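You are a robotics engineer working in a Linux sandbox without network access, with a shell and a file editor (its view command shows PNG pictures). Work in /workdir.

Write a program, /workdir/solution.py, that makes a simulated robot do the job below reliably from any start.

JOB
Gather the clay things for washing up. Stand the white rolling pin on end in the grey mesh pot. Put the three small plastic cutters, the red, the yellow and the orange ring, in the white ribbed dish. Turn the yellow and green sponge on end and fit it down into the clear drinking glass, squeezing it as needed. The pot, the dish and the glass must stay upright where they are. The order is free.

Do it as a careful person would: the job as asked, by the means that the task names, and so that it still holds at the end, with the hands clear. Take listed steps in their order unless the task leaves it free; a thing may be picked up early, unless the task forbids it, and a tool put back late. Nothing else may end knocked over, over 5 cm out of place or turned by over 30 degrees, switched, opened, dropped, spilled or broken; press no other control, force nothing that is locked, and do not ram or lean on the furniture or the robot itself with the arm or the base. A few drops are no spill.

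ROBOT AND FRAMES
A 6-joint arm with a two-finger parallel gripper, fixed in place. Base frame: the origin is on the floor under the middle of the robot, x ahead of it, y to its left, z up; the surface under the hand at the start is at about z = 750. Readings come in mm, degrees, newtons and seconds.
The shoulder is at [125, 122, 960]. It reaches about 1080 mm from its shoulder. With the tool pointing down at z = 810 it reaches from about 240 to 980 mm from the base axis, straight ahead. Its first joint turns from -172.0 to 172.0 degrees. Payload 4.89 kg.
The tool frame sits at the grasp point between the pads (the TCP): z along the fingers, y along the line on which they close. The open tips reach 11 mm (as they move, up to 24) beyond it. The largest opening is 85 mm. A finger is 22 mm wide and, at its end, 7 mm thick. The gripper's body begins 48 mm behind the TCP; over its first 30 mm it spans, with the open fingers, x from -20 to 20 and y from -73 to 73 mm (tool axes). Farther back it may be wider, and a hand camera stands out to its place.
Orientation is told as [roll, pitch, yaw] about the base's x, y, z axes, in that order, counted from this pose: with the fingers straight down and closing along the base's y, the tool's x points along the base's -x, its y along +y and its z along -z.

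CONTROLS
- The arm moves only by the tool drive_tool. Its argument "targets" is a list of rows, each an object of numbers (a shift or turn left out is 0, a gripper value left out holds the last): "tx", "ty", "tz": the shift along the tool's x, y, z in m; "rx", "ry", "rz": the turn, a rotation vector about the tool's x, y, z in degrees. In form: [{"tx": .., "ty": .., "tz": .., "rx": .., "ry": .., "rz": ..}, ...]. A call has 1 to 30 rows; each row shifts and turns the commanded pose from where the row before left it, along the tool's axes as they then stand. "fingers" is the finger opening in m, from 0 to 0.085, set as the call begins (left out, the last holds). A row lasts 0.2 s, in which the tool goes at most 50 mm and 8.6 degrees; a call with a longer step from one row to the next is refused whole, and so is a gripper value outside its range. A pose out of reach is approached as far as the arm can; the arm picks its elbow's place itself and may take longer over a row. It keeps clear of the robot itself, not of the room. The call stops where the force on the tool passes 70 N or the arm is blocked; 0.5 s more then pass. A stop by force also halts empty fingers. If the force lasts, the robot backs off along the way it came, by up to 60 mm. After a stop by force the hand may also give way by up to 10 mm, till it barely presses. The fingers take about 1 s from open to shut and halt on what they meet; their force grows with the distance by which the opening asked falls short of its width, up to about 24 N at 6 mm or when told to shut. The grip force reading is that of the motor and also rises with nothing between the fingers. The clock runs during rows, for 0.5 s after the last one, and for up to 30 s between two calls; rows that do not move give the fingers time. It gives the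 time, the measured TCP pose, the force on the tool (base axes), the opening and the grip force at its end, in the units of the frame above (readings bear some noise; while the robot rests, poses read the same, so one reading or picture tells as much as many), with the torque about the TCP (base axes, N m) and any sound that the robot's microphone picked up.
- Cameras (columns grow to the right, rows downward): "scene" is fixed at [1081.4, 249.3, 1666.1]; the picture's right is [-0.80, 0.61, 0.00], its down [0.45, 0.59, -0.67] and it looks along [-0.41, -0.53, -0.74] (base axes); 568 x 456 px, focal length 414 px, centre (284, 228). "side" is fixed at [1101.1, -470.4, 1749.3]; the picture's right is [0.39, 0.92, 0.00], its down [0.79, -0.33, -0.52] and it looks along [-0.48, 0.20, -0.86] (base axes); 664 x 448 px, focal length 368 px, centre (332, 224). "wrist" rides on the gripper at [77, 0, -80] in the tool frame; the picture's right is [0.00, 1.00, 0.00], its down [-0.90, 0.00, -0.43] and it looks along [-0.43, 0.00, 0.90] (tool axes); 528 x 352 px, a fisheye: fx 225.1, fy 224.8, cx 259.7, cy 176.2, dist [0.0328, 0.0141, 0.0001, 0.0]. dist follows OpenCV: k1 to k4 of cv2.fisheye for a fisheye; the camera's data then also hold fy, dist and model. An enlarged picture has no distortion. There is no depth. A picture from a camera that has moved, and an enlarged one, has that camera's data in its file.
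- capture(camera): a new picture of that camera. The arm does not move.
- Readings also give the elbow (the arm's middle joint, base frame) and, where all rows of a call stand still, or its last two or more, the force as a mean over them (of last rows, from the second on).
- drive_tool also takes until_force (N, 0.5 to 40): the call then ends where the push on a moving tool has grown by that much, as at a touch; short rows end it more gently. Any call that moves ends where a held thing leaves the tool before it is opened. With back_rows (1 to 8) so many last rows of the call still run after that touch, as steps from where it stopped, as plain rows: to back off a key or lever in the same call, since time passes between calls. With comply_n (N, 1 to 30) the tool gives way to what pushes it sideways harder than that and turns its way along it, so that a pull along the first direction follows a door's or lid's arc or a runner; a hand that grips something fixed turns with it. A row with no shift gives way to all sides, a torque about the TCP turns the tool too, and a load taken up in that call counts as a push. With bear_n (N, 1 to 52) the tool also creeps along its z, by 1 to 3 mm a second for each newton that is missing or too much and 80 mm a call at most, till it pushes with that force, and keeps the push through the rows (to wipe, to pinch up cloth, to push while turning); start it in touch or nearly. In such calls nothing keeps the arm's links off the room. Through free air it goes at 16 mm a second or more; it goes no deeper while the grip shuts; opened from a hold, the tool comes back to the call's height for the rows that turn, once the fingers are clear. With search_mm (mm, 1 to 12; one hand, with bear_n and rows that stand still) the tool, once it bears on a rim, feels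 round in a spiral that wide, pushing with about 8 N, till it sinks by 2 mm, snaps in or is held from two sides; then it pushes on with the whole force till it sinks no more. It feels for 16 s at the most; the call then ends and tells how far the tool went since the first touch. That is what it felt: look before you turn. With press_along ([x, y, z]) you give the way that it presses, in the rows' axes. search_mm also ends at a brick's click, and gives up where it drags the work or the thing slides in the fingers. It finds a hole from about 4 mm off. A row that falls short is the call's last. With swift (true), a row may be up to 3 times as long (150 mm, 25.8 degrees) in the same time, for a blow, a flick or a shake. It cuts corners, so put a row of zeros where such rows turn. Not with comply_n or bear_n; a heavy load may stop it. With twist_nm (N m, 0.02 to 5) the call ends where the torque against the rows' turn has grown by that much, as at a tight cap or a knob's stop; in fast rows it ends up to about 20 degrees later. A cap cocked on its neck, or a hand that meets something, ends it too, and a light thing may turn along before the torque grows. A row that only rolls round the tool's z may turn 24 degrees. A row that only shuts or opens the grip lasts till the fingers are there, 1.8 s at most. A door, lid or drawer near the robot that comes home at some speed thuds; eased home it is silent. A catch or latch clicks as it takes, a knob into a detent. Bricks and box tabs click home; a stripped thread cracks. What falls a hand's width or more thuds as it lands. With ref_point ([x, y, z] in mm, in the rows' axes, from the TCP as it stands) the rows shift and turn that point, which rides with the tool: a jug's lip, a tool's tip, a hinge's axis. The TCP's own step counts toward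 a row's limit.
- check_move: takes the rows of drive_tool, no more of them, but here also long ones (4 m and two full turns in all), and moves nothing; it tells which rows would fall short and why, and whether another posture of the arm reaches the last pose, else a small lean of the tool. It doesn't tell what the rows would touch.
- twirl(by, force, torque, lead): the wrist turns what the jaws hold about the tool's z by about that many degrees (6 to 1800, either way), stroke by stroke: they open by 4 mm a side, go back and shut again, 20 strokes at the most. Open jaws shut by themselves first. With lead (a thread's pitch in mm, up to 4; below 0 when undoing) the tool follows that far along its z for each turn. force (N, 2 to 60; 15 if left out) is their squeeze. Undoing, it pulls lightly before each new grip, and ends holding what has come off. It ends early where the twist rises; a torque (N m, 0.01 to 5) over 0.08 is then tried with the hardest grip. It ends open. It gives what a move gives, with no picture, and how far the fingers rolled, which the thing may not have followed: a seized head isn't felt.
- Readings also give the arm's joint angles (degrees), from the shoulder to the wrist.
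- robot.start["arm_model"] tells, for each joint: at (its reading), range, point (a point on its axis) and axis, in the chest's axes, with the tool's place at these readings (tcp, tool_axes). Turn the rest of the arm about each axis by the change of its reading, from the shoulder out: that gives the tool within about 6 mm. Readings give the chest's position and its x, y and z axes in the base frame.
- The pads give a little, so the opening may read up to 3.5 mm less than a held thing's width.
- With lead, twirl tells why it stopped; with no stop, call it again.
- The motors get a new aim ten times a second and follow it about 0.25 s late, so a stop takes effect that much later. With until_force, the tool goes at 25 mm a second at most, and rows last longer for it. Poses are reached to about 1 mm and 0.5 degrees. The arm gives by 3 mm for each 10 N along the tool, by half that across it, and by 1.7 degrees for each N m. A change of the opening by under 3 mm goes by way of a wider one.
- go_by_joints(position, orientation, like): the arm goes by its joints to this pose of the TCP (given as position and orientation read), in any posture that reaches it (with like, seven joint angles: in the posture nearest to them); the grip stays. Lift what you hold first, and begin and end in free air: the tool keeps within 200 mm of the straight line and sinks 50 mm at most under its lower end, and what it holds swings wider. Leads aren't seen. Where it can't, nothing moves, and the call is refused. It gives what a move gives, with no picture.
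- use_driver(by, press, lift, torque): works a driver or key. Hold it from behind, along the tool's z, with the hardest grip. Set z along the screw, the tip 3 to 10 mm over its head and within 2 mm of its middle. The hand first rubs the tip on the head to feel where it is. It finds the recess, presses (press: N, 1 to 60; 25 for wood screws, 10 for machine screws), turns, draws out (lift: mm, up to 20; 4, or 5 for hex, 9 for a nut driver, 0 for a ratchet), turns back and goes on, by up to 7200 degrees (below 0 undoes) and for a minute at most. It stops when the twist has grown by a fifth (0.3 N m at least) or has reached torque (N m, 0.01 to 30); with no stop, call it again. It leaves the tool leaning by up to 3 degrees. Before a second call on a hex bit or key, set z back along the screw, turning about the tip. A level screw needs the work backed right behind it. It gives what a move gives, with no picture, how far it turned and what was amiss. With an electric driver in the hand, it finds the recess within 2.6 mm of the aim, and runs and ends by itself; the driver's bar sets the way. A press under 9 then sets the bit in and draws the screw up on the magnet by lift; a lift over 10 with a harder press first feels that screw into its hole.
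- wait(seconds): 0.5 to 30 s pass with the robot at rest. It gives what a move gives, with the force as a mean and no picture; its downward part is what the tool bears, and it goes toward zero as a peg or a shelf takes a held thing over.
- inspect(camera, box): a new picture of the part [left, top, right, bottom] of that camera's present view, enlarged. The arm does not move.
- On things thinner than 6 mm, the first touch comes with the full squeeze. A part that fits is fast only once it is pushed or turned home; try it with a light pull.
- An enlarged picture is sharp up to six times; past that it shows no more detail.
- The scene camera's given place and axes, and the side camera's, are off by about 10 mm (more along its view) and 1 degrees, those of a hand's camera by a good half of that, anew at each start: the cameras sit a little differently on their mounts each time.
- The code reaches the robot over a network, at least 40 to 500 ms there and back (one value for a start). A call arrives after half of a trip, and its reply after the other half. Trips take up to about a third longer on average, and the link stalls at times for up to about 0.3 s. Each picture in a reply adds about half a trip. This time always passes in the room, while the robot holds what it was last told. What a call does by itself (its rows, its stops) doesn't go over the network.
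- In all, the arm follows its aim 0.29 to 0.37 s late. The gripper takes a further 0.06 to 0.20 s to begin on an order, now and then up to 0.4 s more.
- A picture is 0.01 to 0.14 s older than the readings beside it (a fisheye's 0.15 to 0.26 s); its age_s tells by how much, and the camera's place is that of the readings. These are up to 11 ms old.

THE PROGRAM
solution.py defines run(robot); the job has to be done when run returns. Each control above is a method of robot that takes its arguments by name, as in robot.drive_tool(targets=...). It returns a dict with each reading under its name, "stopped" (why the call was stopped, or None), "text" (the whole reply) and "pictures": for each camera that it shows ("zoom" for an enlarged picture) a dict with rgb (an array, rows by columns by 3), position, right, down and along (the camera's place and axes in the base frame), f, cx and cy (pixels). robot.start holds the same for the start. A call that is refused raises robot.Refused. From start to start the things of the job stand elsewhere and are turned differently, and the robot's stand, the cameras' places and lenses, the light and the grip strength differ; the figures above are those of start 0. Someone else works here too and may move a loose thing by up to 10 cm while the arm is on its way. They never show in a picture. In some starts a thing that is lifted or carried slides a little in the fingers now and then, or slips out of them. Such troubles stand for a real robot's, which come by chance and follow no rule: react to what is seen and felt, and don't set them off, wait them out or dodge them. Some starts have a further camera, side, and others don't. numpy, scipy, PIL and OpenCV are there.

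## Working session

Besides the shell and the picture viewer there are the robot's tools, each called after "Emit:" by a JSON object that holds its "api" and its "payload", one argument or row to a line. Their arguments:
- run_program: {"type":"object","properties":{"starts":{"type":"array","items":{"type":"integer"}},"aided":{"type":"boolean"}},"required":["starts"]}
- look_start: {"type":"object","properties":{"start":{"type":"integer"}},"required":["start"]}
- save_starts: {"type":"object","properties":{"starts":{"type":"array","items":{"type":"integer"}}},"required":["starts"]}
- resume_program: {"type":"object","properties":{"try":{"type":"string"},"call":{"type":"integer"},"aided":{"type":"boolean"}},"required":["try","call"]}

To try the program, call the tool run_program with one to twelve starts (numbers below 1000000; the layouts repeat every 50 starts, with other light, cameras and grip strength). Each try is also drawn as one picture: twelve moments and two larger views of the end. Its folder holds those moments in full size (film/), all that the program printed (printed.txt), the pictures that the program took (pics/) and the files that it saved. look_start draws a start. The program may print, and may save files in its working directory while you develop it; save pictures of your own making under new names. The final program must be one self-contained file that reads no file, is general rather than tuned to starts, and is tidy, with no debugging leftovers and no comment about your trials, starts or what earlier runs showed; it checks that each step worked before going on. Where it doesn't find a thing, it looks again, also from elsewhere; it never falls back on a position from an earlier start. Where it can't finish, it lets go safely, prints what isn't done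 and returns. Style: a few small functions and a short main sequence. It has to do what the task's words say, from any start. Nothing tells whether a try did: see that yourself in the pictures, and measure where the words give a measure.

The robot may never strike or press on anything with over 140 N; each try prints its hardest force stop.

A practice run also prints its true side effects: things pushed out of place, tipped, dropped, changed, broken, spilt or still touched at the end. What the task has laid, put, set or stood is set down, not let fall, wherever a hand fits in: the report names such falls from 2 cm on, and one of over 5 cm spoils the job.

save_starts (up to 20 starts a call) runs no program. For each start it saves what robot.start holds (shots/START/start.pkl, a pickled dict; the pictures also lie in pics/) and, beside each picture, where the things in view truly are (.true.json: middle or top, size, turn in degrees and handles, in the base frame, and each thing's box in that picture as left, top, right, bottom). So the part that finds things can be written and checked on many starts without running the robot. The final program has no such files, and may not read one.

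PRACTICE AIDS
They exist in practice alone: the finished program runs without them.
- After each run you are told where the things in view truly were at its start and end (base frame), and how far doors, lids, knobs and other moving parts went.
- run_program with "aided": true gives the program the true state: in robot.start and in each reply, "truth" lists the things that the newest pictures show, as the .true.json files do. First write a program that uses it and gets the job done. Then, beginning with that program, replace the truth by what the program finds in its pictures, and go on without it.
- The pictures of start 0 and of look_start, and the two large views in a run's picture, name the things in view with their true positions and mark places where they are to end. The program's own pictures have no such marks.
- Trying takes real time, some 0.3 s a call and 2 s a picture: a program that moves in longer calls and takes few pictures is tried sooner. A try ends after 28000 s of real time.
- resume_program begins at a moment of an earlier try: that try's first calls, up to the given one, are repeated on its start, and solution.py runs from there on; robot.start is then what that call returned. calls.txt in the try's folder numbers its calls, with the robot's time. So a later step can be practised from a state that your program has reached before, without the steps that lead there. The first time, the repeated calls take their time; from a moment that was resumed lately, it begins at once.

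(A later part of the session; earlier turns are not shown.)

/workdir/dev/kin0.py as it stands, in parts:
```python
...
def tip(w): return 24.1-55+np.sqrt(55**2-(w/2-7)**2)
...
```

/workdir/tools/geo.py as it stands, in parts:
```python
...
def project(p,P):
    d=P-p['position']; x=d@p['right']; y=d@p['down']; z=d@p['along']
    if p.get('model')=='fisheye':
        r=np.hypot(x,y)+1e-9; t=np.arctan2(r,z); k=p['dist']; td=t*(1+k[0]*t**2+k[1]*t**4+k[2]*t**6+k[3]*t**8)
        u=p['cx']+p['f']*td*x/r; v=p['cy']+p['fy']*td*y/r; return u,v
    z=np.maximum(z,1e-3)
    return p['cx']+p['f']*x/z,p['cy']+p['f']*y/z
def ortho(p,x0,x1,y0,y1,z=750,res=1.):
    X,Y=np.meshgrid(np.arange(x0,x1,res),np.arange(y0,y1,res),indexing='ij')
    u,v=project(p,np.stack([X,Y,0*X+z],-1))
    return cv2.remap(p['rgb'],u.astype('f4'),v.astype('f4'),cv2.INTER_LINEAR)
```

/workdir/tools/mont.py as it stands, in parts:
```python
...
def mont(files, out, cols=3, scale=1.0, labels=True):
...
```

Emit:
{"api": "run_program", "payload": {
  "starts": [1,2,3,5,8,12,15,25,27,28],
  "aided": true
}}

```text
start 1: the program ran to its end; ended at 50 s after 41 calls; force stops 0; side effects: none; picture: runs/009_start1/film.png
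truly, at the start (base frame, mm): rolling pin middle [569.0, -459.0, 764.0], turned 41.0 degrees; tool pot middle [410.0, -449.0, 799.0], turned -161.0 degrees; sorting dish middle [995.0, -110.0, 773.0], turned 169.0 degrees; yellow dot cutter middle [581.0, -316.0, 756.0], turned -105.0 degrees; sponge middle [904.0, 47.0, 766.0]; rinse glass middle [984.0, -267.0, 796.0], turned 163.0 degrees
truly, at the end (base frame, mm): rolling pin middle [569.0, -459.0, 764.0], turned 41.0 degrees; tool pot middle [410.0, -449.0, 799.0], turned -161.0 degrees; red dot cutter middle [574.0, -293.0, 756.0], turned -90.0 degrees; sorting dish middle [995.0, -110.0, 773.0], turned 169.0 degrees; yellow dot cutter middle [581.0, -316.0, 756.0], turned -105.0 degrees; sponge middle [904.0, 47.0, 766.0]; rinse glass middle [984.0, -267.0, 796.0], turned 163.0 degrees; bead jar lid middle [900.0, 202.0, 816.0], turned -98.0 degrees; bead jar middle [900.0, 202.0, 784.0], turned -98.0 degrees; gift box middle [1100.0, -50.0, 763.0], turned -90.0 degrees; findings jar lid middle [855.0, 258.0, 801.0], turned -98.0 degrees; baked white round middle [763.0, 31.0, 751.0], turned -90.0 degrees; baked white round middle [746.0, 6.0, 751.0], turned -90.0 degrees; findings jar middle [855.0, 258.0, 776.0], turned -98.0 degrees; yellow clay lump middle [766.0, -65.0, 757.0]; jump ring middle [855.0, 248.0, 755.0], turned -90.0 degrees
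truly, parts that move: UV lamp start key slides from 0 (shut) to 2 (open) mm: -0 at the start, -0 to -0 on the way, -0 at the end; UV lamp drawer slides from 0 (shut) to 85 (open) mm: 0 at the start, 0 to 0 on the way, 0 at the end; pliers handle turns from 0 (shut) to 14 (open) degrees: -0 at the start, -0 to -0 on the way, -0 at the end

start 2: the program ran to its end; ended at 42 s after 41 calls; force stops 0; side effects: none; picture: runs/009_start2/film.png
truly, at the start (base frame, mm): rolling pin middle [569.0, -409.0, 764.0], turned 41.0 degrees; tool pot middle [430.0, -410.0, 799.0], turned -90.0 degrees; red dot cutter middle [574.0, -243.0, 756.0], turned -90.0 degrees; sorting dish middle [930.0, -240.0, 773.0], turned 40.0 degrees; yellow dot cutter middle [581.0, -266.0, 756.0], turned -105.0 degrees; orange ring cutter middle [447.0, -476.0, 755.0], turned -122.0 degrees; sponge middle [1004.0, -37.0, 766.0]; rinse glass middle [889.0, 61.0, 796.0], turned 110.0 degrees; daisy charm middle [421.0, -129.0, 758.0], turned -90.0 degrees; two-flower charm middle [432.0, -114.0, 758.0], turned -150.0 degrees; two-flower charm middle [440.0, -98.0, 758.0], turned -60.0 degrees; daisy charm middle [414.0, -112.0, 758.0], turned -90.0 degrees; daisy charm middle [422.0, -95.0, 758.0], turned -90.0 degrees; baking tile middle [464.0, -111.0, 753.0], turned -90.0 degrees; two-flower charm middle [451.0, -81.0, 758.0], turned -100.0 degrees; daisy charm middle [434.0, -80.0, 758.0], turned -90.0 degrees
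truly, at the end (base frame, mm): rolling pin middle [569.0, -409.0, 764.0], turned 41.0 degrees; tool pot middle [430.0, -410.0, 799.0], turned -90.0 degrees; red dot cutter middle [574.0, -243.0, 756.0], turned -90.0 degrees; sorting dish middle [930.0, -240.0, 773.0], turned 40.0 degrees; yellow dot cutter middle [581.0, -266.0, 756.0], turned -105.0 degrees; sponge middle [1004.0, -37.0, 766.0]; rinse glass middle [889.0, 61.0, 796.0], turned 110.0 degrees; gift box middle [1100.0, 0.0, 763.0], turned -90.0 degrees; gift box lid middle [1100.0, -150.0, 756.0], turned -90.0 degrees; yellow clay lump middle [766.0, -15.0, 757.0]; lid of the box for ear hooks middle [812.0, -188.0, 759.0], turned -58.0 degrees; empty box for ear hooks middle [812.0, -188.0, 755.0], turned -58.0 degrees; pink baked pendant middle [757.0, -89.0, 752.0], turned -50.0 degrees; pink baked pendant middle [763.0, -140.0, 752.0], turned 80.0 degrees; baked white round middle [763.0, 81.0, 751.0], turned -90.0 degrees; baked white round middle [746.0, 56.0, 751.0], turned -90.0 degrees
truly, parts that move: UV lamp start key slides from 0 (shut) to 2 (open) mm: -0 at the start, -0 to -0 on the way, -0 at the end; UV lamp drawer slides from 0 (shut) to 85 (open) mm: 0 at the start, 0 to 0 on the way, 0 at the end; pliers handle turns from 0 (shut) to 14 (open) degrees: -0 at the start, -0 to -0 on the way, -0 at the end

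start 3: the program ran to its end; ended at 51 s after 41 calls; force stops 0; side effects: none; picture: runs/009_start3/film.png
truly, at the start (base frame, mm): rolling pin middle [569.0, -409.0, 764.0], turned 41.0 degrees; tool pot middle [417.0, -424.0, 799.0], turned -3.0 degrees; red dot cutter middle [574.0, -243.0, 756.0], turned -90.0 degrees; sorting dish middle [998.0, -240.0, 773.0], turned -90.0 degrees; yellow dot cutter middle [581.0, -266.0, 756.0], turned -105.0 degrees; orange ring cutter middle [426.0, -350.0, 755.0], turned -62.0 degrees; sponge middle [733.0, 131.0, 766.0]; rinse glass middle [886.0, -38.0, 796.0], turned 115.0 degrees; large white clay block middle [577.0, 18.0, 762.0]; small white clay block middle [561.0, -3.0, 756.0]; plain black clay disc middle [524.0, -38.0, 758.0]; tan clay lump middle [607.0, -26.0, 757.0]; plain black clay disc middle [506.0, -20.0, 758.0]; purple clay slab middle [576.0, -38.0, 755.0]; plain black clay disc middle [511.0, -34.0, 758.0]; small clear tub middle [621.0, 5.0, 758.0], turned -125.0 degrees
truly, at the end (base frame, mm): rolling pin middle [569.0, -409.0, 764.0], turned 41.0 degrees; tool pot middle [417.0, -424.0, 799.0], turned -3.0 degrees; red dot cutter middle [574.0, -243.0, 756.0], turned -90.0 degrees; sorting dish middle [998.0, -240.0, 773.0], turned -90.0 degrees; yellow dot cutter middle [581.0, -266.0, 756.0], turned -105.0 degrees; orange ring cutter middle [426.0, -350.0, 755.0], turned -62.0 degrees; sponge middle [733.0, 131.0, 766.0]; rinse glass middle [886.0, -38.0, 796.0], turned 115.0 degrees; bead jar lid middle [900.0, 252.0, 816.0], turned -98.0 degrees; baked white round middle [763.0, 81.0, 751.0], turned -90.0 degrees; baked white round middle [731.0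, 86.0, 751.0], turned -90.0 degrees; bead jar middle [900.0, 252.0, 784.0], turned -98.0 degrees; baked white round middle [746.0, 56.0, 751.0], turned -90.0 degrees; findings jar lid middle [855.0, 308.0, 801.0], turned -98.0 degrees; baked white round middle [716.0, 62.0, 751.0], turned -90.0 degrees; baked white round middle [728.0, 38.0, 751.0], turned -90.0 degrees
truly, parts that move: UV lamp start key slides from 0 (shut) to 2 (open) mm: -0 at the start, -0 to -0 on the way, -0 at the end; UV lamp drawer slides from 0 (shut) to 85 (open) mm: 0 at the start, 0 to 0 on the way, 0 at the end; pliers handle turns from 0 (shut) to 14 (open) degrees: -0 at the start, -0 to -0 on the way, -0 at the end

start 5: the program ran to its end; ended at 50 s after 41 calls; force stops 0; side effects: none; picture: runs/009_start5/film.png
truly, at the start (base frame, mm): rolling pin middle [469.0, -659.0, 764.0], turned 41.0 degrees; tool pot middle [330.0, -660.0, 799.0], turned -90.0 degrees; red dot cutter middle [474.0, -493.0, 756.0], turned -90.0 degrees; sorting dish middle [896.0, -247.0, 773.0], turned 75.0 degrees; yellow dot cutter middle [481.0, -516.0, 756.0], turned -105.0 degrees; orange ring cutter middle [412.0, -543.0, 755.0], turned -78.0 degrees; sponge middle [946.0, -104.0, 766.0]; rinse glass middle [782.0, -210.0, 796.0], turned 10.0 degrees; black clay patty middle [346.0, -507.0, 753.0]; oval steel scraper middle [345.0, -551.0, 752.0], turned 8.0 degrees; daisy charm middle [321.0, -379.0, 758.0], turned -90.0 degrees; daisy charm middle [314.0, -362.0, 758.0], turned -90.0 degrees; daisy charm middle [305.0, -344.0, 758.0], turned -90.0 degrees; daisy charm middle [299.0, -327.0, 758.0], turned -90.0 degrees; two-flower charm middle [332.0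, -364.0, 758.0], turned -150.0 degrees; daisy charm middle [322.0, -345.0, 758.0], turned -90.0 degrees
truly, at the end (base frame, mm): rolling pin middle [469.0, -659.0, 764.0], turned 41.0 degrees; tool pot middle [330.0, -660.0, 799.0], turned -90.0 degrees; red dot cutter middle [474.0, -493.0, 756.0], turned -90.0 degrees; sorting dish middle [896.0, -247.0, 773.0], turned 75.0 degrees; yellow dot cutter middle [481.0, -516.0, 756.0], turned -105.0 degrees; orange ring cutter middle [412.0, -543.0, 755.0], turned -78.0 degrees; sponge middle [946.0, -104.0, 766.0]; rinse glass middle [782.0, -210.0, 796.0], turned 10.0 degrees; bead jar lid middle [800.0, 2.0, 816.0], turned -98.0 degrees; gift box middle [1000.0, -250.0, 763.0], turned -90.0 degrees; bead jar middle [800.0, 2.0, 784.0], turned -98.0 degrees; findings jar lid middle [755.0, 58.0, 801.0], turned -98.0 degrees; findings jar middle [755.0, 58.0, 776.0], turned -98.0 degrees; baked white round middle [663.0, -169.0, 751.0], turned -90.0 degrees; gift box lid middle [1000.0, -400.0, 756.0], turned -90.0 degrees; baked white round middle [646.0, -194.0, 751.0], turned -90.0 degrees
truly, parts that move: clay scale tare button slides from 0 (shut) to 2 (open) mm: -0 at the start, -0 to -0 on the way, -0 at the end; pliers handle turns from 0 (shut) to 14 (open) degrees: -0 at the start, -0 to -0 on the way, -0 at the end; UV lamp start key slides from 0 (shut) to 2 (open) mm: -0 at the start, -0 to -0 on the way, -0 at the end

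start 8: the program ran to its end; ended at 57 s after 41 calls; force stops 0; side effects: none; picture: runs/009_start8/film.png
truly, at the start (base frame, mm): rolling pin middle [519.0, -509.0, 764.0], turned 41.0 degrees; tool pot middle [359.0, -564.0, 799.0], turned -164.0 degrees; sorting dish middle [927.0, -193.0, 773.0], turned -131.0 degrees; sponge middle [966.0, 215.0, 766.0]; rinse glass middle [792.0, -133.0, 796.0], turned -136.0 degrees; black clay patty middle [396.0, -357.0, 753.0]; daisy charm middle [364.0, -212.0, 758.0], turned -90.0 degrees; daisy charm middle [355.0, -194.0, 758.0], turned -90.0 degrees; daisy charm middle [372.0, -195.0, 758.0], turned -90.0 degrees; oval steel scraper middle [395.0, -401.0, 752.0], turned 8.0 degrees; daisy charm middle [349.0, -177.0, 758.0], turned -90.0 degrees; daisy charm middle [367.0, -178.0, 758.0], turned -90.0 degrees; baking tile middle [414.0, -211.0, 753.0], turned -90.0 degrees; daisy charm middle [358.0, -161.0, 758.0], turned -90.0 degrees; daisy charm middle [342.0, -155.0, 758.0], turned -90.0 degrees; daisy charm middle [392.0, -165.0, 758.0], turned -90.0 degrees
truly, at the end (base frame, mm): rolling pin middle [519.0, -509.0, 764.0], turned 41.0 degrees; tool pot middle [359.0, -564.0, 799.0], turned -164.0 degrees; red dot cutter middle [524.0, -343.0, 756.0], turned -90.0 degrees; sorting dish middle [927.0, -193.0, 773.0], turned -131.0 degrees; yellow dot cutter middle [530.0, -366.0, 756.0], turned -105.0 degrees; sponge middle [966.0, 215.0, 766.0]; rinse glass middle [792.0, -133.0, 796.0], turned -136.0 degrees; bead jar lid middle [850.0, 152.0, 816.0], turned -98.0 degrees; findings jar lid middle [805.0, 208.0, 801.0], turned -98.0 degrees; bead jar middle [850.0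, 152.0, 784.0], turned -98.0 degrees; findings jar middle [805.0, 208.0, 776.0], turned -98.0 degrees; dial middle [845.0, 445.0, 798.0], turned to 0.0 degrees (shut 0.0, open 355.0); baking timer middle [845.0, 445.0, 767.0], turned -66.0 degrees; baked white round middle [713.0, -19.0, 751.0], turned -90.0 degrees; gift box middle [1050.0, -100.0, 763.0], turned -90.0 degrees; baked white round middle [681.0, -14.0, 751.0], turned -90.0 degrees
truly, parts that move: UV lamp start key slides from 0 (shut) to 2 (open) mm: -0 at the start, -0 to -0 on the way, -0 at the end; UV lamp drawer slides from 0 (shut) to 85 (open) mm: 0 at the start, 0 to 0 on the way, 0 at the end; pliers handle turns from 0 (shut) to 14 (open) degrees: -0 at the start, -0 to -0 on the way, -0 at the end; dial turns from 0 (shut) to 355 (open) degrees: 0 at the start, 0 to 0 on the way, 0 at the end

start 12: the program ran to its end; ended at 51 s after 41 calls; force stops 0; side effects: none; picture: runs/009_start12/film.png
truly, at the start (base frame, mm): rolling pin middle [619.0, -459.0, 764.0], turned 41.0 degrees; tool pot middle [469.0, -503.0, 799.0], turned 174.0 degrees; red dot cutter middle [624.0, -293.0, 756.0], turned -90.0 degrees; sorting dish middle [1025.0, -77.0, 773.0], turned 50.0 degrees; yellow dot cutter middle [631.0, -316.0, 756.0], turned -105.0 degrees; orange ring cutter middle [541.0, -309.0, 755.0], turned -159.0 degrees; sponge middle [1059.0, 67.0, 766.0]; rinse glass middle [886.0, -47.0, 796.0], turned -85.0 degrees; cream clay bead middle [577.0, 41.0, 753.0], turned -80.0 degrees; pink clay bead middle [579.0, 28.0, 753.0], turned -105.0 degrees; cream clay bead middle [591.0, 36.0, 753.0], turned -20.0 degrees; cream clay bead middle [593.0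, 50.0, 753.0], turned -40.0 degrees; pink clay bead middle [593.0, 19.0, 753.0], turned -138.0 degrees; cream clay bead middle [601.0, 29.0, 753.0], turned 10.0 degrees; pink clay bead middle [604.0, 42.0, 753.0], turned -80.0 degrees; large white clay block middle [627.0, -32.0, 762.0]
truly, at the end (base frame, mm): rolling pin middle [619.0, -459.0, 764.0], turned 41.0 degrees; tool pot middle [469.0, -503.0, 799.0], turned 174.0 degrees; red dot cutter middle [624.0, -293.0, 756.0], turned -90.0 degrees; sorting dish middle [1025.0, -77.0, 773.0], turned 50.0 degrees; yellow dot cutter middle [631.0, -316.0, 756.0], turned -105.0 degrees; orange ring cutter middle [541.0, -309.0, 755.0], turned -159.0 degrees; sponge middle [1059.0, 67.0, 766.0]; rinse glass middle [886.0, -47.0, 796.0], turned -85.0 degrees; bead jar lid middle [950.0, 202.0, 816.0], turned -98.0 degrees; bead jar middle [950.0, 202.0, 784.0], turned -98.0 degrees; baked white round middle [813.0, 31.0, 751.0], turned -90.0 degrees; findings jar lid middle [905.0, 258.0, 801.0], turned -98.0 degrees; baked white round middle [796.0, 6.0, 751.0], turned -90.0 degrees; baked white round middle [781.0, 36.0, 751.0], turned -90.0 degrees; yellow clay lump middle [816.0, -65.0, 757.0]; findings jar middle [905.0, 258.0, 776.0], turned -98.0 degrees
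truly, parts that move: UV lamp start key slides from 0 (shut) to 2 (open) mm: -0 at the start, -0 to -0 on the way, -0 at the end; pliers handle turns from 0 (shut) to 14 (open) degrees: -0 at the start, -0 to -0 on the way, -0 at the end

start 15: the program ran to its end; ended at 45 s after 41 calls; force stops 0; side effects: none; picture: runs/009_start15/film.png
truly, at the start (base frame, mm): rolling pin middle [619.0, -509.0, 764.0], turned 41.0 degrees; tool pot middle [480.0, -510.0, 799.0], turned -90.0 degrees; red dot cutter middle [624.0, -343.0, 756.0], turned -90.0 degrees; sorting dish middle [1037.0, -347.0, 773.0], turned -3.0 degrees; yellow dot cutter middle [631.0, -366.0, 756.0], turned -105.0 degrees; orange ring cutter middle [547.0, -359.0, 755.0], turned -67.0 degrees; sponge middle [1040.0, -7.0, 766.0]; rinse glass middle [997.0, -231.0, 796.0], turned 11.0 degrees; oval steel scraper middle [495.0, -401.0, 752.0], turned 8.0 degrees; black clay patty middle [496.0, -357.0, 753.0]; daisy charm middle [471.0, -229.0, 758.0], turned -90.0 degrees
truly, at the end (base frame, mm): rolling pin middle [619.0, -509.0, 764.0], turned 41.0 degrees; tool pot middle [480.0, -510.0, 799.0], turned -90.0 degrees; red dot cutter middle [624.0, -343.0, 756.0], turned -90.0 degrees; sorting dish middle [1037.0, -347.0, 773.0], turned -3.0 degrees; yellow dot cutter middle [631.0, -366.0, 756.0], turned -105.0 degrees; orange ring cutter middle [547.0, -359.0, 755.0], turned -67.0 degrees; sponge middle [1040.0, -7.0, 766.0]; rinse glass middle [997.0, -231.0, 796.0], turned 11.0 degrees; bead jar lid middle [950.0, 152.0, 816.0], turned -98.0 degrees; bead jar middle [950.0, 152.0, 784.0], turned -98.0 degrees; baked white round middle [813.0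, -19.0, 751.0], turned -90.0 degrees; baked white round middle [796.0, -44.0, 751.0], turned -90.0 degrees; yellow clay lump middle [816.0, -115.0, 757.0]; baked white round middle [781.0, -14.0, 751.0], turned -90.0 degrees; findings jar lid middle [905.0, 208.0, 801.0], turned -98.0 degrees; baked white round middle [778.0, -62.0, 751.0], turned -90.0 degrees
truly, parts that move: UV lamp start key slides from 0 (shut) to 2 (open) mm: -0 at the start, -0 to -0 on the way, -0 at the end; pliers handle turns from 0 (shut) to 14 (open) degrees: -0 at the start, -0 to -0 on the way, -0 at the end

start 25: the program ran to its end; ended at 49 s after 41 calls; force stops 0; side effects: none; picture: runs/009_start25/film.png
truly, at the start (base frame, mm): rolling pin middle [569.0, -459.0, 764.0], turned 41.0 degrees; tool pot middle [430.0, -460.0, 799.0], turned -90.0 degrees; red dot cutter middle [574.0, -293.0, 756.0], turned -90.0 degrees; sorting dish middle [984.0, -251.0, 773.0], turned -52.0 degrees; orange ring cutter middle [381.0, -295.0, 755.0], turned 6.0 degrees; sponge middle [1013.0, 209.0, 766.0]; rinse glass middle [1004.0, 54.0, 796.0], turned -84.0 degrees; black clay patty middle [446.0, -307.0, 753.0]; oval steel scraper middle [445.0, -351.0, 752.0], turned 8.0 degrees; daisy charm middle [421.0, -179.0, 758.0], turned -90.0 degrees; daisy charm middle [414.0, -162.0, 758.0], turned -90.0 degrees; two-flower charm middle [432.0, -164.0, 758.0], turned -150.0 degrees; daisy charm middle [405.0, -144.0, 758.0], turned -90.0 degrees; daisy charm middle [422.0, -145.0, 758.0], turned -90.0 degrees; daisy charm middle [399.0, -127.0, 758.0], turned -90.0 degrees; daisy charm middle [417.0, -128.0, 758.0], turned -90.0 degrees
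truly, at the end (base frame, mm): rolling pin middle [569.0, -459.0, 764.0], turned 41.0 degrees; tool pot middle [430.0, -460.0, 799.0], turned -90.0 degrees; red dot cutter middle [574.0, -293.0, 756.0], turned -90.0 degrees; sorting dish middle [984.0, -251.0, 773.0], turned -52.0 degrees; yellow dot cutter middle [581.0, -316.0, 756.0], turned -105.0 degrees; orange ring cutter middle [381.0, -295.0, 755.0], turned 6.0 degrees; sponge middle [1013.0, 209.0, 766.0]; rinse glass middle [1004.0, 54.0, 796.0], turned -84.0 degrees; bead jar lid middle [900.0, 202.0, 816.0], turned -98.0 degrees; bead jar middle [900.0, 202.0, 784.0], turned -98.0 degrees; findings jar lid middle [855.0, 258.0, 801.0], turned -98.0 degrees; findings jar middle [855.0, 258.0, 776.0], turned -98.0 degrees; baked white round middle [763.0, 31.0, 751.0], turned -90.0 degrees; baked white round middle [731.0, 36.0, 751.0], turned -90.0 degrees; baked white round middle [746.0, 6.0, 751.0], turned -90.0 degrees; dial middle [895.0, 495.0, 798.0], turned to 0.0 degrees (shut 0.0, open 355.0)
truly, parts that move: UV lamp start key slides from 0 (shut) to 2 (open) mm: -0 at the start, -0 to -0 on the way, -0 at the end; UV lamp drawer slides from 0 (shut) to 85 (open) mm: 0 at the start, 0 to 0 on the way, 0 at the end; pliers handle turns from 0 (shut) to 14 (open) degrees: -0 at the start, -0 to -0 on the way, -0 at the end; dial turns from 0 (shut) to 355 (open) degrees: 0 at the start, 0 to 0 on the way, 0 at the end

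start 27: the program ran to its end; ended at 47 s after 41 calls; force stops 0; side effects: none; picture: runs/009_start27/film.png
truly, at the start (base frame, mm): rolling pin middle [469.0, -359.0, 764.0], turned 41.0 degrees; tool pot middle [308.0, -383.0, 799.0], turned 77.0 degrees; red dot cutter middle [474.0, -193.0, 756.0], turned -90.0 degrees; sorting dish middle [949.0, -224.0, 773.0], turned 8.0 degrees; yellow dot cutter middle [481.0, -216.0, 756.0], turned -105.0 degrees; orange ring cutter middle [446.0, -226.0, 755.0], turned -55.0 degrees; sponge middle [931.0, 218.0, 766.0]; rinse glass middle [774.0, 43.0, 796.0], turned -52.0 degrees; dark purple clay offcut middle [536.0, -153.0, 775.0]; resin jar lid middle [665.0, -200.0, 801.0], turned -98.0 degrees; wrapped purple clay block middle [542.0, -161.0, 760.0], turned -86.0 degrees; oblong lilac clay lump middle [530.0, -73.0, 756.0]; crumpled violet clay lump middle [514.0, -48.0, 758.0]; resin jar middle [665.0, -200.0, 776.0], turned -98.0 degrees; white baked pendant middle [624.0, -116.0, 752.0], turned -110.0 degrees; pink clay lump middle [533.0, -32.0, 759.0]
truly, at the end (base frame, mm): rolling pin middle [469.0, -359.0, 764.0], turned 41.0 degrees; tool pot middle [308.0, -383.0, 799.0], turned 77.0 degrees; red dot cutter middle [474.0, -193.0, 756.0], turned -90.0 degrees; sorting dish middle [949.0, -224.0, 773.0], turned 8.0 degrees; yellow dot cutter middle [481.0, -216.0, 756.0], turned -105.0 degrees; orange ring cutter middle [446.0, -226.0, 755.0], turned -55.0 degrees; sponge middle [931.0, 218.0, 766.0]; rinse glass middle [774.0, 43.0, 796.0], turned -52.0 degrees; bead jar lid middle [800.0, 302.0, 816.0], turned -98.0 degrees; bead jar middle [800.0, 302.0,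 784.0], turned -98.0 degrees; gift box middle [1000.0, 50.0, 763.0], turned -90.0 degrees; findings jar lid middle [755.0, 358.0, 801.0], turned -98.0 degrees; findings jar middle [755.0, 358.0, 776.0], turned -98.0 degrees; jump ring middle [745.0, 357.0, 755.0], turned -90.0 degrees; baked white round middle [663.0, 131.0, 751.0], turned -90.0 degrees; baked white round middle [646.0, 106.0, 751.0], turned -90.0 degrees
truly, parts that move: pliers handle turns from 0 (shut) to 14 (open) degrees: -0 at the start, -0 to -0 on the way, -0 at the end; UV lamp start key slides from 0 (shut) to 2 (open) mm: -0 at the start, -0 to -0 on the way, -0 at the end; UV lamp drawer slides from 0 (shut) to 85 (open) mm: 0 at the start, 0 to 0 on the way, 0 at the end

start 28: the program ran to its end; ended at 42 s after 41 calls; force stops 0; side effects: none; picture: runs/009_start28/film.png
truly, at the start (base frame, mm): rolling pin middle [619.0, -409.0, 764.0], turned 41.0 degrees; tool pot middle [469.0, -484.0, 799.0], turned -1.0 degrees; red dot cutter middle [624.0, -243.0, 756.0], turned -90.0 degrees; sorting dish middle [1022.0, -10.0, 773.0], turned -151.0 degrees; yellow dot cutter middle [631.0, -266.0, 756.0], turned -105.0 degrees; orange ring cutter middle [578.0, -235.0, 755.0], turned 80.0 degrees; sponge middle [1040.0, 306.0, 766.0]; rinse glass middle [781.0, 168.0, 796.0], turned -67.0 degrees; clay scale tare button middle [554.0, 330.0, 769.0], slid to -0.0 (shut 0.0, open 2.0); sheeter thickness dial middle [590.0, 553.0, 855.0], turned to 0.0 degrees (shut 0.0, open 100.0); clay scale middle [640.0, 385.0, 759.0], turned -90.0 degrees; clear bead tray middle [626.0, 111.0, 753.0], turned -90.0 degrees; daisy charm middle [456.0, -26.0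, 758.0], turned -90.0 degrees; daisy charm middle [474.0, -26.0, 758.0], turned -90.0 degrees; daisy charm middle [491.0, -23.0, 758.0], turned -90.0 degrees; daisy charm middle [441.0, -37.0, 758.0], turned -90.0 degrees
truly, at the end (base frame, mm): rolling pin middle [619.0, -409.0, 764.0], turned 41.0 degrees; tool pot middle [469.0, -484.0, 799.0], turned -1.0 degrees; red dot cutter middle [624.0, -243.0, 756.0], turned -90.0 degrees; sorting dish middle [1022.0, -10.0, 773.0], turned -151.0 degrees; yellow dot cutter middle [631.0, -266.0, 756.0], turned -105.0 degrees; orange ring cutter middle [578.0, -235.0, 755.0], turned 80.0 degrees; sponge middle [1040.0, 306.0, 766.0]; rinse glass middle [781.0, 168.0, 796.0], turned -67.0 degrees; bead jar lid middle [950.0, 252.0, 816.0], turned -98.0 degrees; findings jar lid middle [905.0, 308.0, 801.0], turned -98.0 degrees; bead jar middle [950.0, 252.0, 784.0], turned -98.0 degrees; findings jar middle [905.0, 308.0, 776.0], turned -98.0 degrees; baked white round middle [813.0, 81.0, 751.0], turned -90.0 degrees; baked white round middle [781.0, 86.0, 751.0], turned -90.0 degrees; baked white round middle [796.0, 56.0, 751.0], turned -90.0 degrees; dial middle [945.0, 545.0, 798.0], turned to 0.0 degrees (shut 0.0, open 355.0)
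truly, parts that move: clay scale tare button slides from 0 (shut) to 2 (open) mm: -0 at the start, -0 to -0 on the way, -0 at the end; sheeter thickness dial turns from 0 (shut) to 100 (open) degrees: 0 at the start, 0 to 0 on the way, 0 at the end; UV lamp start key slides from 0 (shut) to 2 (open) mm: -0 at the start, -0 to -0 on the way, -0 at the end; pliers handle turns from 0 (shut) to 14 (open) degrees: -0 at the start, -0 to -0 on the way, -0 at the end; dial turns from 0 (shut) to 355 (open) degrees: 0 at the start, 0 to 0 on the way, 0 at the end
```

```bash
cd /workdir
cat > scratch/v.py <<'E'
import sys,pickle,numpy as np,cv2
sys.path.insert(0,'tools'); from mont import mont
ims=[]
for s in (2,12):
    D=pickle.load(open(f'runs/009_start{s}/shots.pkl','rb'))
    ims+=[cv2.resize(p['rgb'][...,::-1],None,fx=352/p['rgb'].shape[0],fy=352/p['rgb'].shape[0]) for p in D['shots']]
mont(ims,'scratch/m.png',5,0.7)
E
python3 scratch/v.py
```

```text
(no output)
```

View /workdir/scratch/m.png

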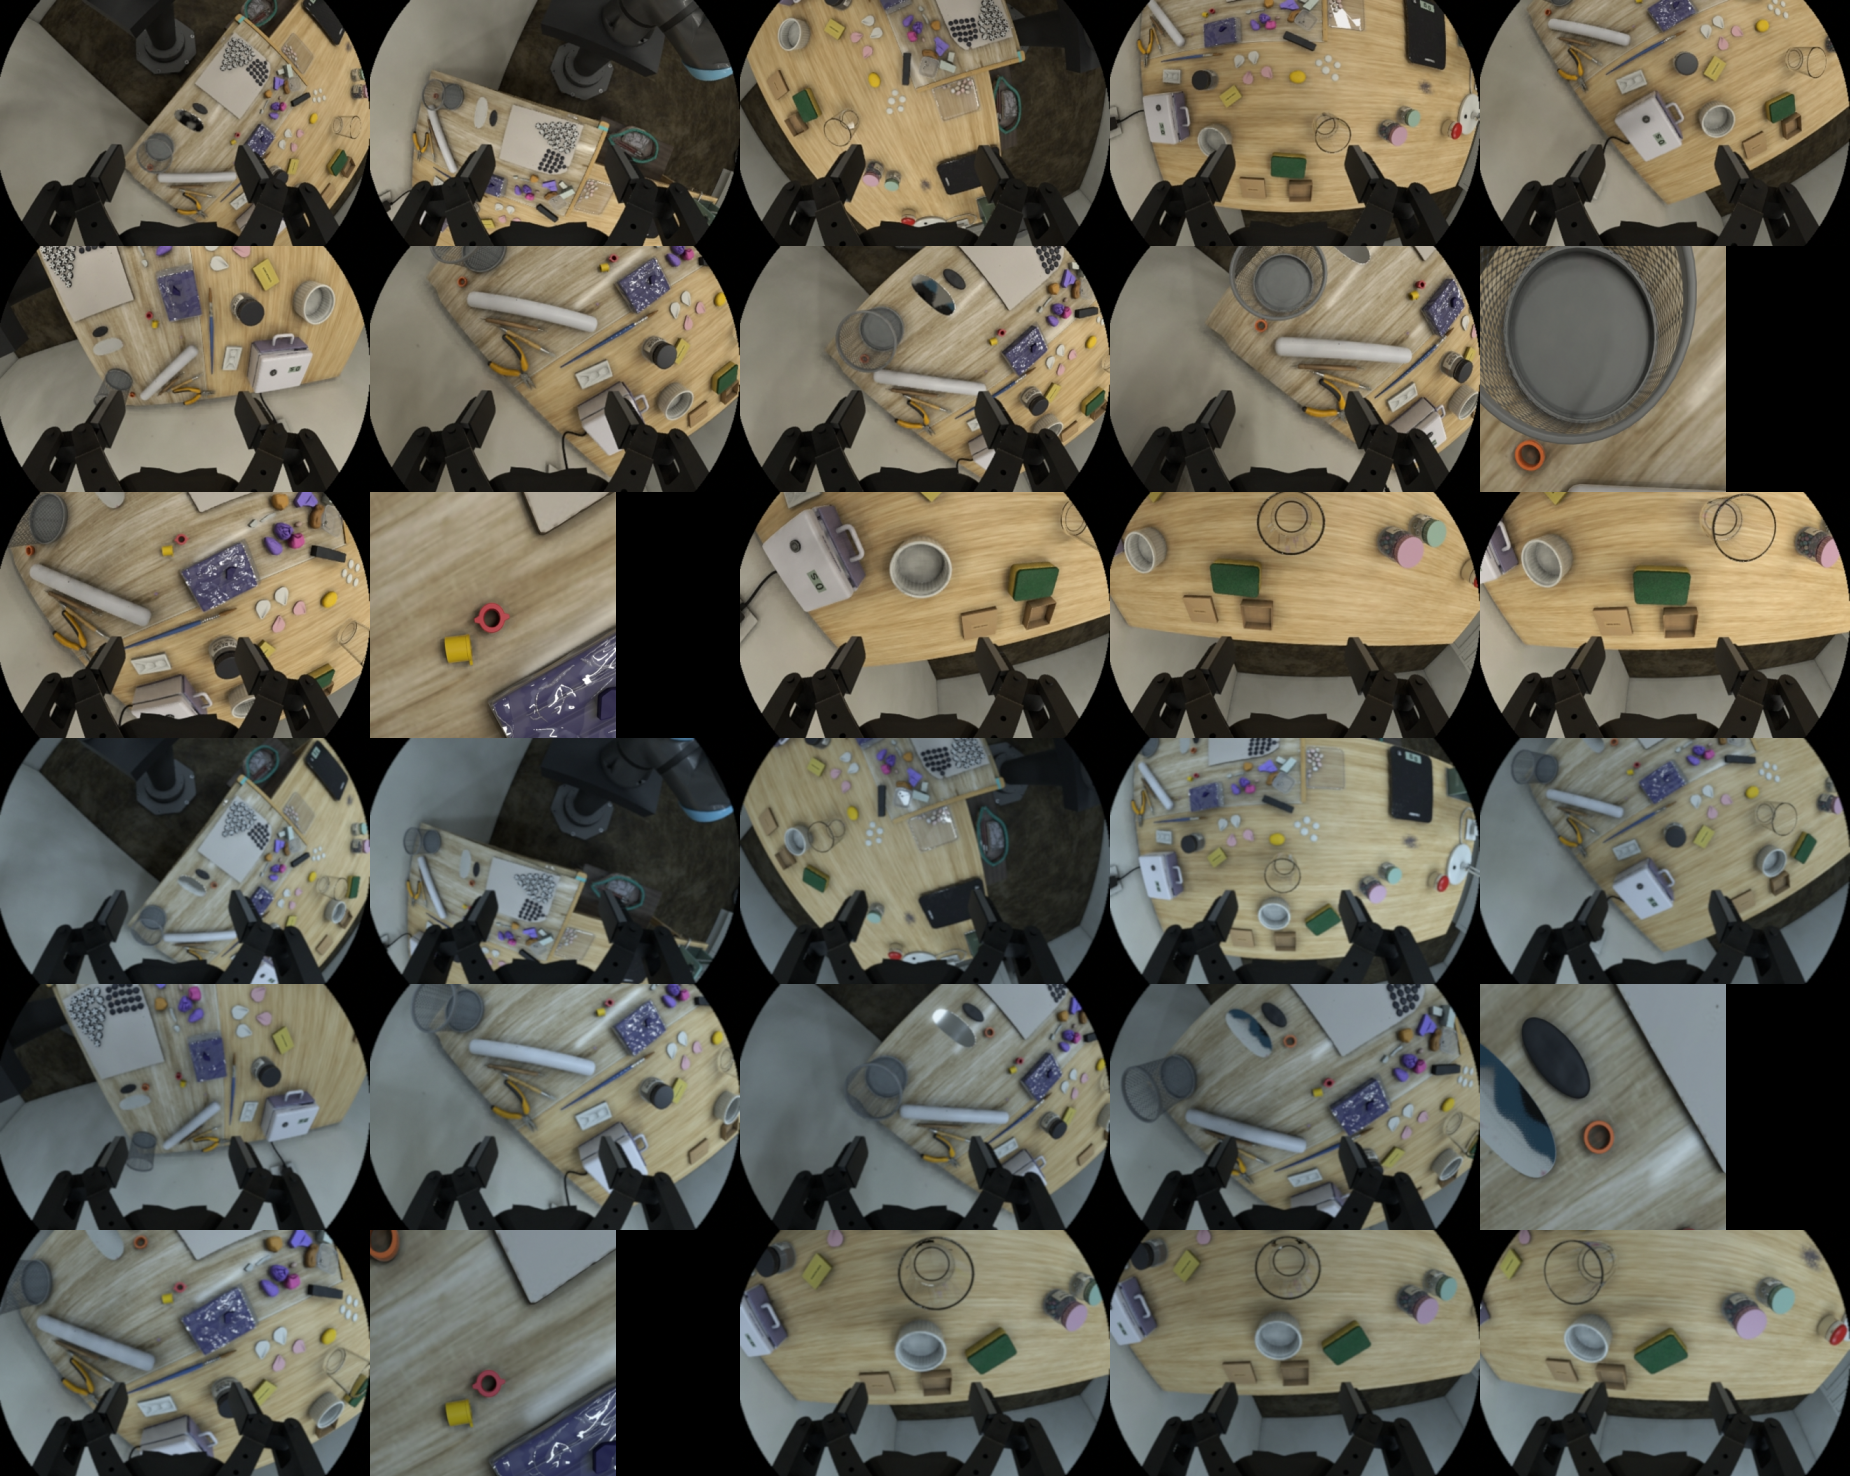

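```bash
cd /workdir; cat > dev/calib.py <<'E'
import sys,pickle,numpy as np,cv2,itertools,time
from scipy.spatial.transform import Rotation as Rot
from scipy.optimize import least_squares
sys.path.insert(0,'/workdir/tools'); from geo import *
STARTS=[1,2,3,5,8,12,15,25,27,28]
def load(s): return pickle.load(open(f'/workdir/runs/009_start{s}/shots.pkl','rb'))
def axes(p): return np.column_stack([p['right'],p['down'],p['along']])
def calibrate(pics,verbose=False,free_table=True):
    sift=cv2.SIFT_create(contrastThreshold=0.02); F=[]
    x0,x1,y0,y1,res=250,1150,-750,450,1.5
    for p in pics:
        g=cv2.cvtColor(ortho(p,x0,x1,y0,y1,752,res),cv2.COLOR_RGB2GRAY)
        g=np.clip(g*(200/np.percentile(g,99)),0,255).astype('u1')
        kp,d=sift.detectAndCompute(g,None)
        P=np.array([[x0+k.pt[1]*res,y0+k.pt[0]*res,752] for k in kp])
        F.append((P,d))
    A=[]
    for i,j in itertools.combinations(range(len(pics)),2):
        for m,n in cv2.BFMatcher().knnMatch(F[i][1],F[j][1],k=2):
            a,b=F[i][0][m.queryIdx],F[j][0][m.trainIdx]
            if m.distance<0.8*n.distance and np.linalg.norm(a-b)<45: A.append((i,j,*a,*b))
    A=np.array(A); I=A[:,:2].astype(int).T; P=np.stack([A[:,2:5],A[:,5:8]])
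    C=np.array([p['position'] for p in pics])[I]; M=np.array([axes(p) for p in pics])[I]
    rays=np.einsum('abij,abi->abj',M,P-C); rays/=np.linalg.norm(rays,axis=-1,keepdims=True)
    def geom(x):
        c=C+M@x[:3]; d=np.einsum('abij,abj->abi',M,rays@Rot.from_rotvec(x[3:6]/1000).as_matrix().T)
        n=np.cross(d[0],d[1]); nn=(n*n).sum(-1); b=c[1]-c[0]
        miss=(b*n).sum(-1)/np.sqrt(nn); t=(np.cross(b,d[1])*n).sum(-1)/nn
        return miss,c[0]+t[:,None]*d[0],t
    def res_(x):
        miss,X,t=geom(x); return np.r_[miss,x[:3]/15,x[3:6]/25]
    r=least_squares(res_,np.zeros(6),loss='soft_l1',f_scale=1.0)
    r=least_squares(res_,r.x,loss='cauchy',f_scale=0.5)
    miss,X,t=geom(r.x); ok=abs(miss)<1
    if verbose:
        h=np.histogram(X[ok,2],np.arange(744,764,1.))[0]
        print(len(A),ok.sum(),'med',np.median(abs(miss)).round(2),r.x.round(1),'sd',np.sqrt(np.diag(np.linalg.inv(r.jac.T@r.jac)))[:3].round(2)*0.5,h)
    return r.x
def fixed(p,x):
    M=axes(p); N=M@Rot.from_rotvec(x[3:6]/1000).as_matrix()
    return dict(p,position=p['position']+M@x[:3],right=N[:,0],down=N[:,1],along=N[:,2])
if __name__=='__main__':
    out={}
    for s in STARTS:
        D=load(s); t=time.time(); print(s,end=' ')
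        out[s]=calibrate(D['shots'][:6],True)
        print('  all',end=''); calibrate([p for p in D['shots'] if 'dist' in p],True)
    pickle.dump(out,open('/workdir/scratch/cal.pkl','wb'))
E
python3 dev/calib.py | tr -s ' '
```

```text
1 990 676 med 0.48 [ 0.4 -0.5 -4.5 -0.7 0.7 -13.8] sd [0.14 0.175 0.135] [ 0 1 3 8 11 33 52 32 31 41 27 46 152 81 50 20 13 12
 6]
 all2559 1605 med 0.64 [ 0.3 -0.3 -4.4 -0.1 0.9 -13.5] sd [0.09 0.12 0.105] [ 1 5 13 16 48 136 232 125 63 67 45 78 197 121 83 62 40 27
 36]
2 812 526 med 0.53 [ 1.8 8.3 0.7 1.7 2.9 -5.9] sd [0.185 0.205 0.18 ] [ 0 0 4 9 20 19 43 26 32 31 22 25 60 73 48 31 14 10 14]
 all2447 1499 med 0.64 [ 1.7 8.3 0.6 1.3 3.3 -6.1] sd [0.1 0.13 0.125] [ 9 6 14 22 38 87 210 144 85 72 56 53 94 105 93 75 47 31
 34]
3 1149 747 med 0.59 [ 1. -0.2 -2.6 0.9 4.8 -1.5] sd [0.12 0.155 0.15 ] [ 0 3 4 7 17 31 89 86 31 32 33 30 39 80 67 45 38 21 12]
 all3742 2300 med 0.66 [ 0.7 -0.2 -2.5 1.2 5.1 -1.3] sd [0.075 0.105 0.115] [ 5 10 14 25 62 138 404 252 143 108 106 86 101 119 122 81 75 57
 45]
5 721 463 med 0.54 [ 0.2 3. 18.6 7.1 -3.9 -6.8] sd [0.16 0.18 0.21] [ 0 3 0 1 5 21 58 59 39 28 16 14 30 71 25 15 6 7 12]
 all2113 1343 med 0.59 [ 0.4 2.7 18.5 6.3 -4.2 -7.3] sd [0.11 0.145 0.175] [ 1 7 5 6 12 48 231 234 115 58 42 31 43 99 54 41 27 27
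 31]
8 594 388 med 0.6 [ 0.2 3.2 -4.9 3.9 3.6 -8.6] sd [0.215 0.26 0.23 ] [ 2 1 2 2 3 16 28 19 25 22 12 13 50 80 26 24 12 7 2]
 all1726 1051 med 0.69 [ 0.1 2.9 -5. 3.3 4. -9.2] sd [0.135 0.165 0.185] [ 6 8 8 6 20 45 109 110 65 61 34 37 62 102 60 45 42 25
 10]
12 788 529 med 0.46 [ 5.3 2.2 -10.1 9.1 -5.9 3.5] sd [0.145 0.24 0.145] [ 3 2 1 4 1 11 21 20 14 17 33 26 87 129 64 34 14 5
 4]
 all2269 1312 med 0.73 [ 5.3 1.3 -10.1 7.1 -5.6 3.3] sd [0.1 0.145 0.13 ] [ 9 3 7 18 22 57 121 83 66 64 69 76 114 185 108 48 28 19
 20]
15 1036 732 med 0.48 [ 5.6 0.5 4.2 12.6 2.3 2.2] sd [0.095 0.145 0.135] [ 2 1 11 5 18 62 47 46 28 33 44 58 160 55 42 25 9 9
 8]
 all3032 1921 med 0.63 [ 5.6 0.2 3.9 11.8 2.6 1.9] sd [0.075 0.105 0.11 ] [ 11 13 16 26 46 148 229 129 102 81 100 76 190 117 98 60 51 45
 58]
25 1012 682 med 0.57 [ 1.8 4.1 4. 0.5 -3.5 -2.3] sd [0.145 0.175 0.145] [ 3 2 2 6 7 28 76 67 39 25 19 12 49 107 49 46 31 24
 23]
 all2930 1853 med 0.65 [ 1.5 3.9 3.9 0.1 -3. -2. ] sd [0.09 0.115 0.11 ] [ 6 7 7 15 23 72 231 274 135 85 57 53 95 166 101 89 79 63
 59]
27 767 487 med 0.63 [ -4.1 -0.2 -5.4 -2.5 -11.4 -4.7] sd [0.23 0.22 0.175] [ 2 1 0 5 9 11 49 26 24 20 24 13 55 59 41 46 28 17 9]
 all2643 1629 med 0.7 [ -4.6 0. -5.3 -1.8 -10.4 -4.4] sd [0.11 0.14 0.13] [ 7 2 15 16 38 83 179 157 99 57 71 59 78 107 89 112 79 51
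 53]
28 683 463 med 0.52 [ 0.8 -4. -5.3 -0.1 4.6 0.7] sd [0.22 0.235 0.22 ] [ 1 3 5 5 4 15 35 17 14 15 20 30 65 83 33 31 22 14 7]
 all1953 1212 med 0.67 [ 1.1 -5.1 -4.9 -2.1 4.2 0.5] sd [0.12 0.16 0.175] [ 10 9 22 25 47 118 80 74 80 53 62 65 134 98 70 50 28 26
 15]
```

```bash
cd /workdir; cat > scratch/c2.py <<'E'
import sys; sys.path.insert(0,'/workdir/dev')
from calib import *
def cal2(pics):
    sift=cv2.SIFT_create(contrastThreshold=0.02,enable_precise_upscale=True); F=[]
    x0,x1,y0,y1,res=250,1150,-750,450,1.2
    for p in pics:
        g=cv2.cvtColor(ortho(p,x0,x1,y0,y1,752,res),cv2.COLOR_RGB2GRAY)
        g=np.clip(g*(200/np.percentile(g,99)),0,255).astype('u1')
        kp,d=sift.detectAndCompute(g,None)
        F.append((np.array([[x0+k.pt[1]*res,y0+k.pt[0]*res,752] for k in kp]),d))
    A=[]
    for i,j in itertools.combinations(range(len(pics)),2):
        for m,n in cv2.BFMatcher().knnMatch(F[i][1],F[j][1],k=2):
            a,b=F[i][0][m.queryIdx],F[j][0][m.trainIdx]
            if m.distance<0.8*n.distance and np.linalg.norm(a-b)<45: A.append((i,j,*project(pics[i],a),*project(pics[j],b)))
    A=np.array(A); I=A[:,:2].astype(int).T; U=np.stack([A[:,2:4],A[:,4:6]]); p=pics[0]
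    C=np.array([p['position'] for p in pics])[I]; M=np.array([axes(p) for p in pics])[I]
    def geom(x):
        K=np.array([[p['f']*(1+x[6]/1000),0,p['cx']+x[7]],[0,p['fy']*(1+x[6]/1000),p['cy']+x[8]],[0,0,1]])
        r=cv2.fisheye.undistortPoints(U.reshape(-1,1,2),K,p['dist']+[x[9]/1000,0,0,0]).reshape(2,-1,2); rays=np.concatenate([r,r[...,:1]*0+1],-1); rays/=np.linalg.norm(rays,axis=-1,keepdims=True)
        c=C+M@x[:3]; d=np.einsum('abij,abj->abi',M,rays@Rot.from_rotvec(x[3:6]/1000).as_matrix().T)
        n=np.cross(d[0],d[1]); nn=(n*n).sum(-1); b=c[1]-c[0]
        return (b*n).sum(-1)/np.sqrt(nn)
    for w in (1e3,0.01):
        f=lambda x:np.r_[geom(x),x[:3]/15,x[3:6]/25,x[6:]*w]
        r=least_squares(f,np.zeros(10),loss='soft_l1'); r=least_squares(f,r.x,loss='cauchy',f_scale=0.5)
        print(len(A),np.median(abs(geom(r.x))).round(2),r.x.round(1))
for s in STARTS[:6]:
    D=load(s); print(s); cal2([p for p in D['shots'] if 'dist' in p])
print([p['age_s'] for p in D['shots']])
E
python3 scratch/c2.py | tr -s ' '
```

```text
1
2696 0.65 [ 0.3 -0.1 -4.4 0.3 0.9 -13.5 0. 0. 0. 0. ]
2696 0.63 [ 0.6 0.3 -4.8 -0.9 2.6 -13.5 0.4 0.5 0.4 0.3]
2
2565 0.66 [ 1.6 8.2 0.6 1.2 3.3 -6. -0. 0. -0. -0. ]
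2565 0.66 [ 1.6 8. 1.1 2.3 3.7 -5.8 -1. 0.1 -0.3 0.3]
3
4001 0.62 [ 0.6 -0.2 -2.4 1.3 5.3 -1.2 0. -0. 0. 0. ]
4001 0.62 [ 0.6 -0.1 -2.8 1. 5.2 -1.2 0.7 -0. 0.1 -0.1]
5
2349 0.55 [ 0.3 2.7 18.5 6.4 -4. -7.3 -0. -0. -0. -0. ]
2349 0.55 [ 0.2 2.4 18.6 7.2 -4.2 -7.2 0.5 -0.1 -0.3 -0.6]
8
1757 0.68 [-0. 2.7 -4.7 3. 4. -9.1 0. -0. -0. 0. ]
1757 0.68 [-0.1 2.6 -4.9 3.3 3.4 -9.2 0.7 -0.1 -0.1 -0.1]
12
2255 0.76 [ 5.3 1.2 -10.1 7. -5.7 3.3 0. 0. -0. -0. ]
2255 0.76 [ 5.5 1.1 -10.1 7.6 -4.8 3.4 0.6 0.3 -0.2 -0.6]
[0.188, 0.207, 0.198, 0.182, 0.203, 0.198, 0.197, 0.189, 0.19, 0.202, 0.204, 0.206, 0.181, 0.203, 0.185]
```

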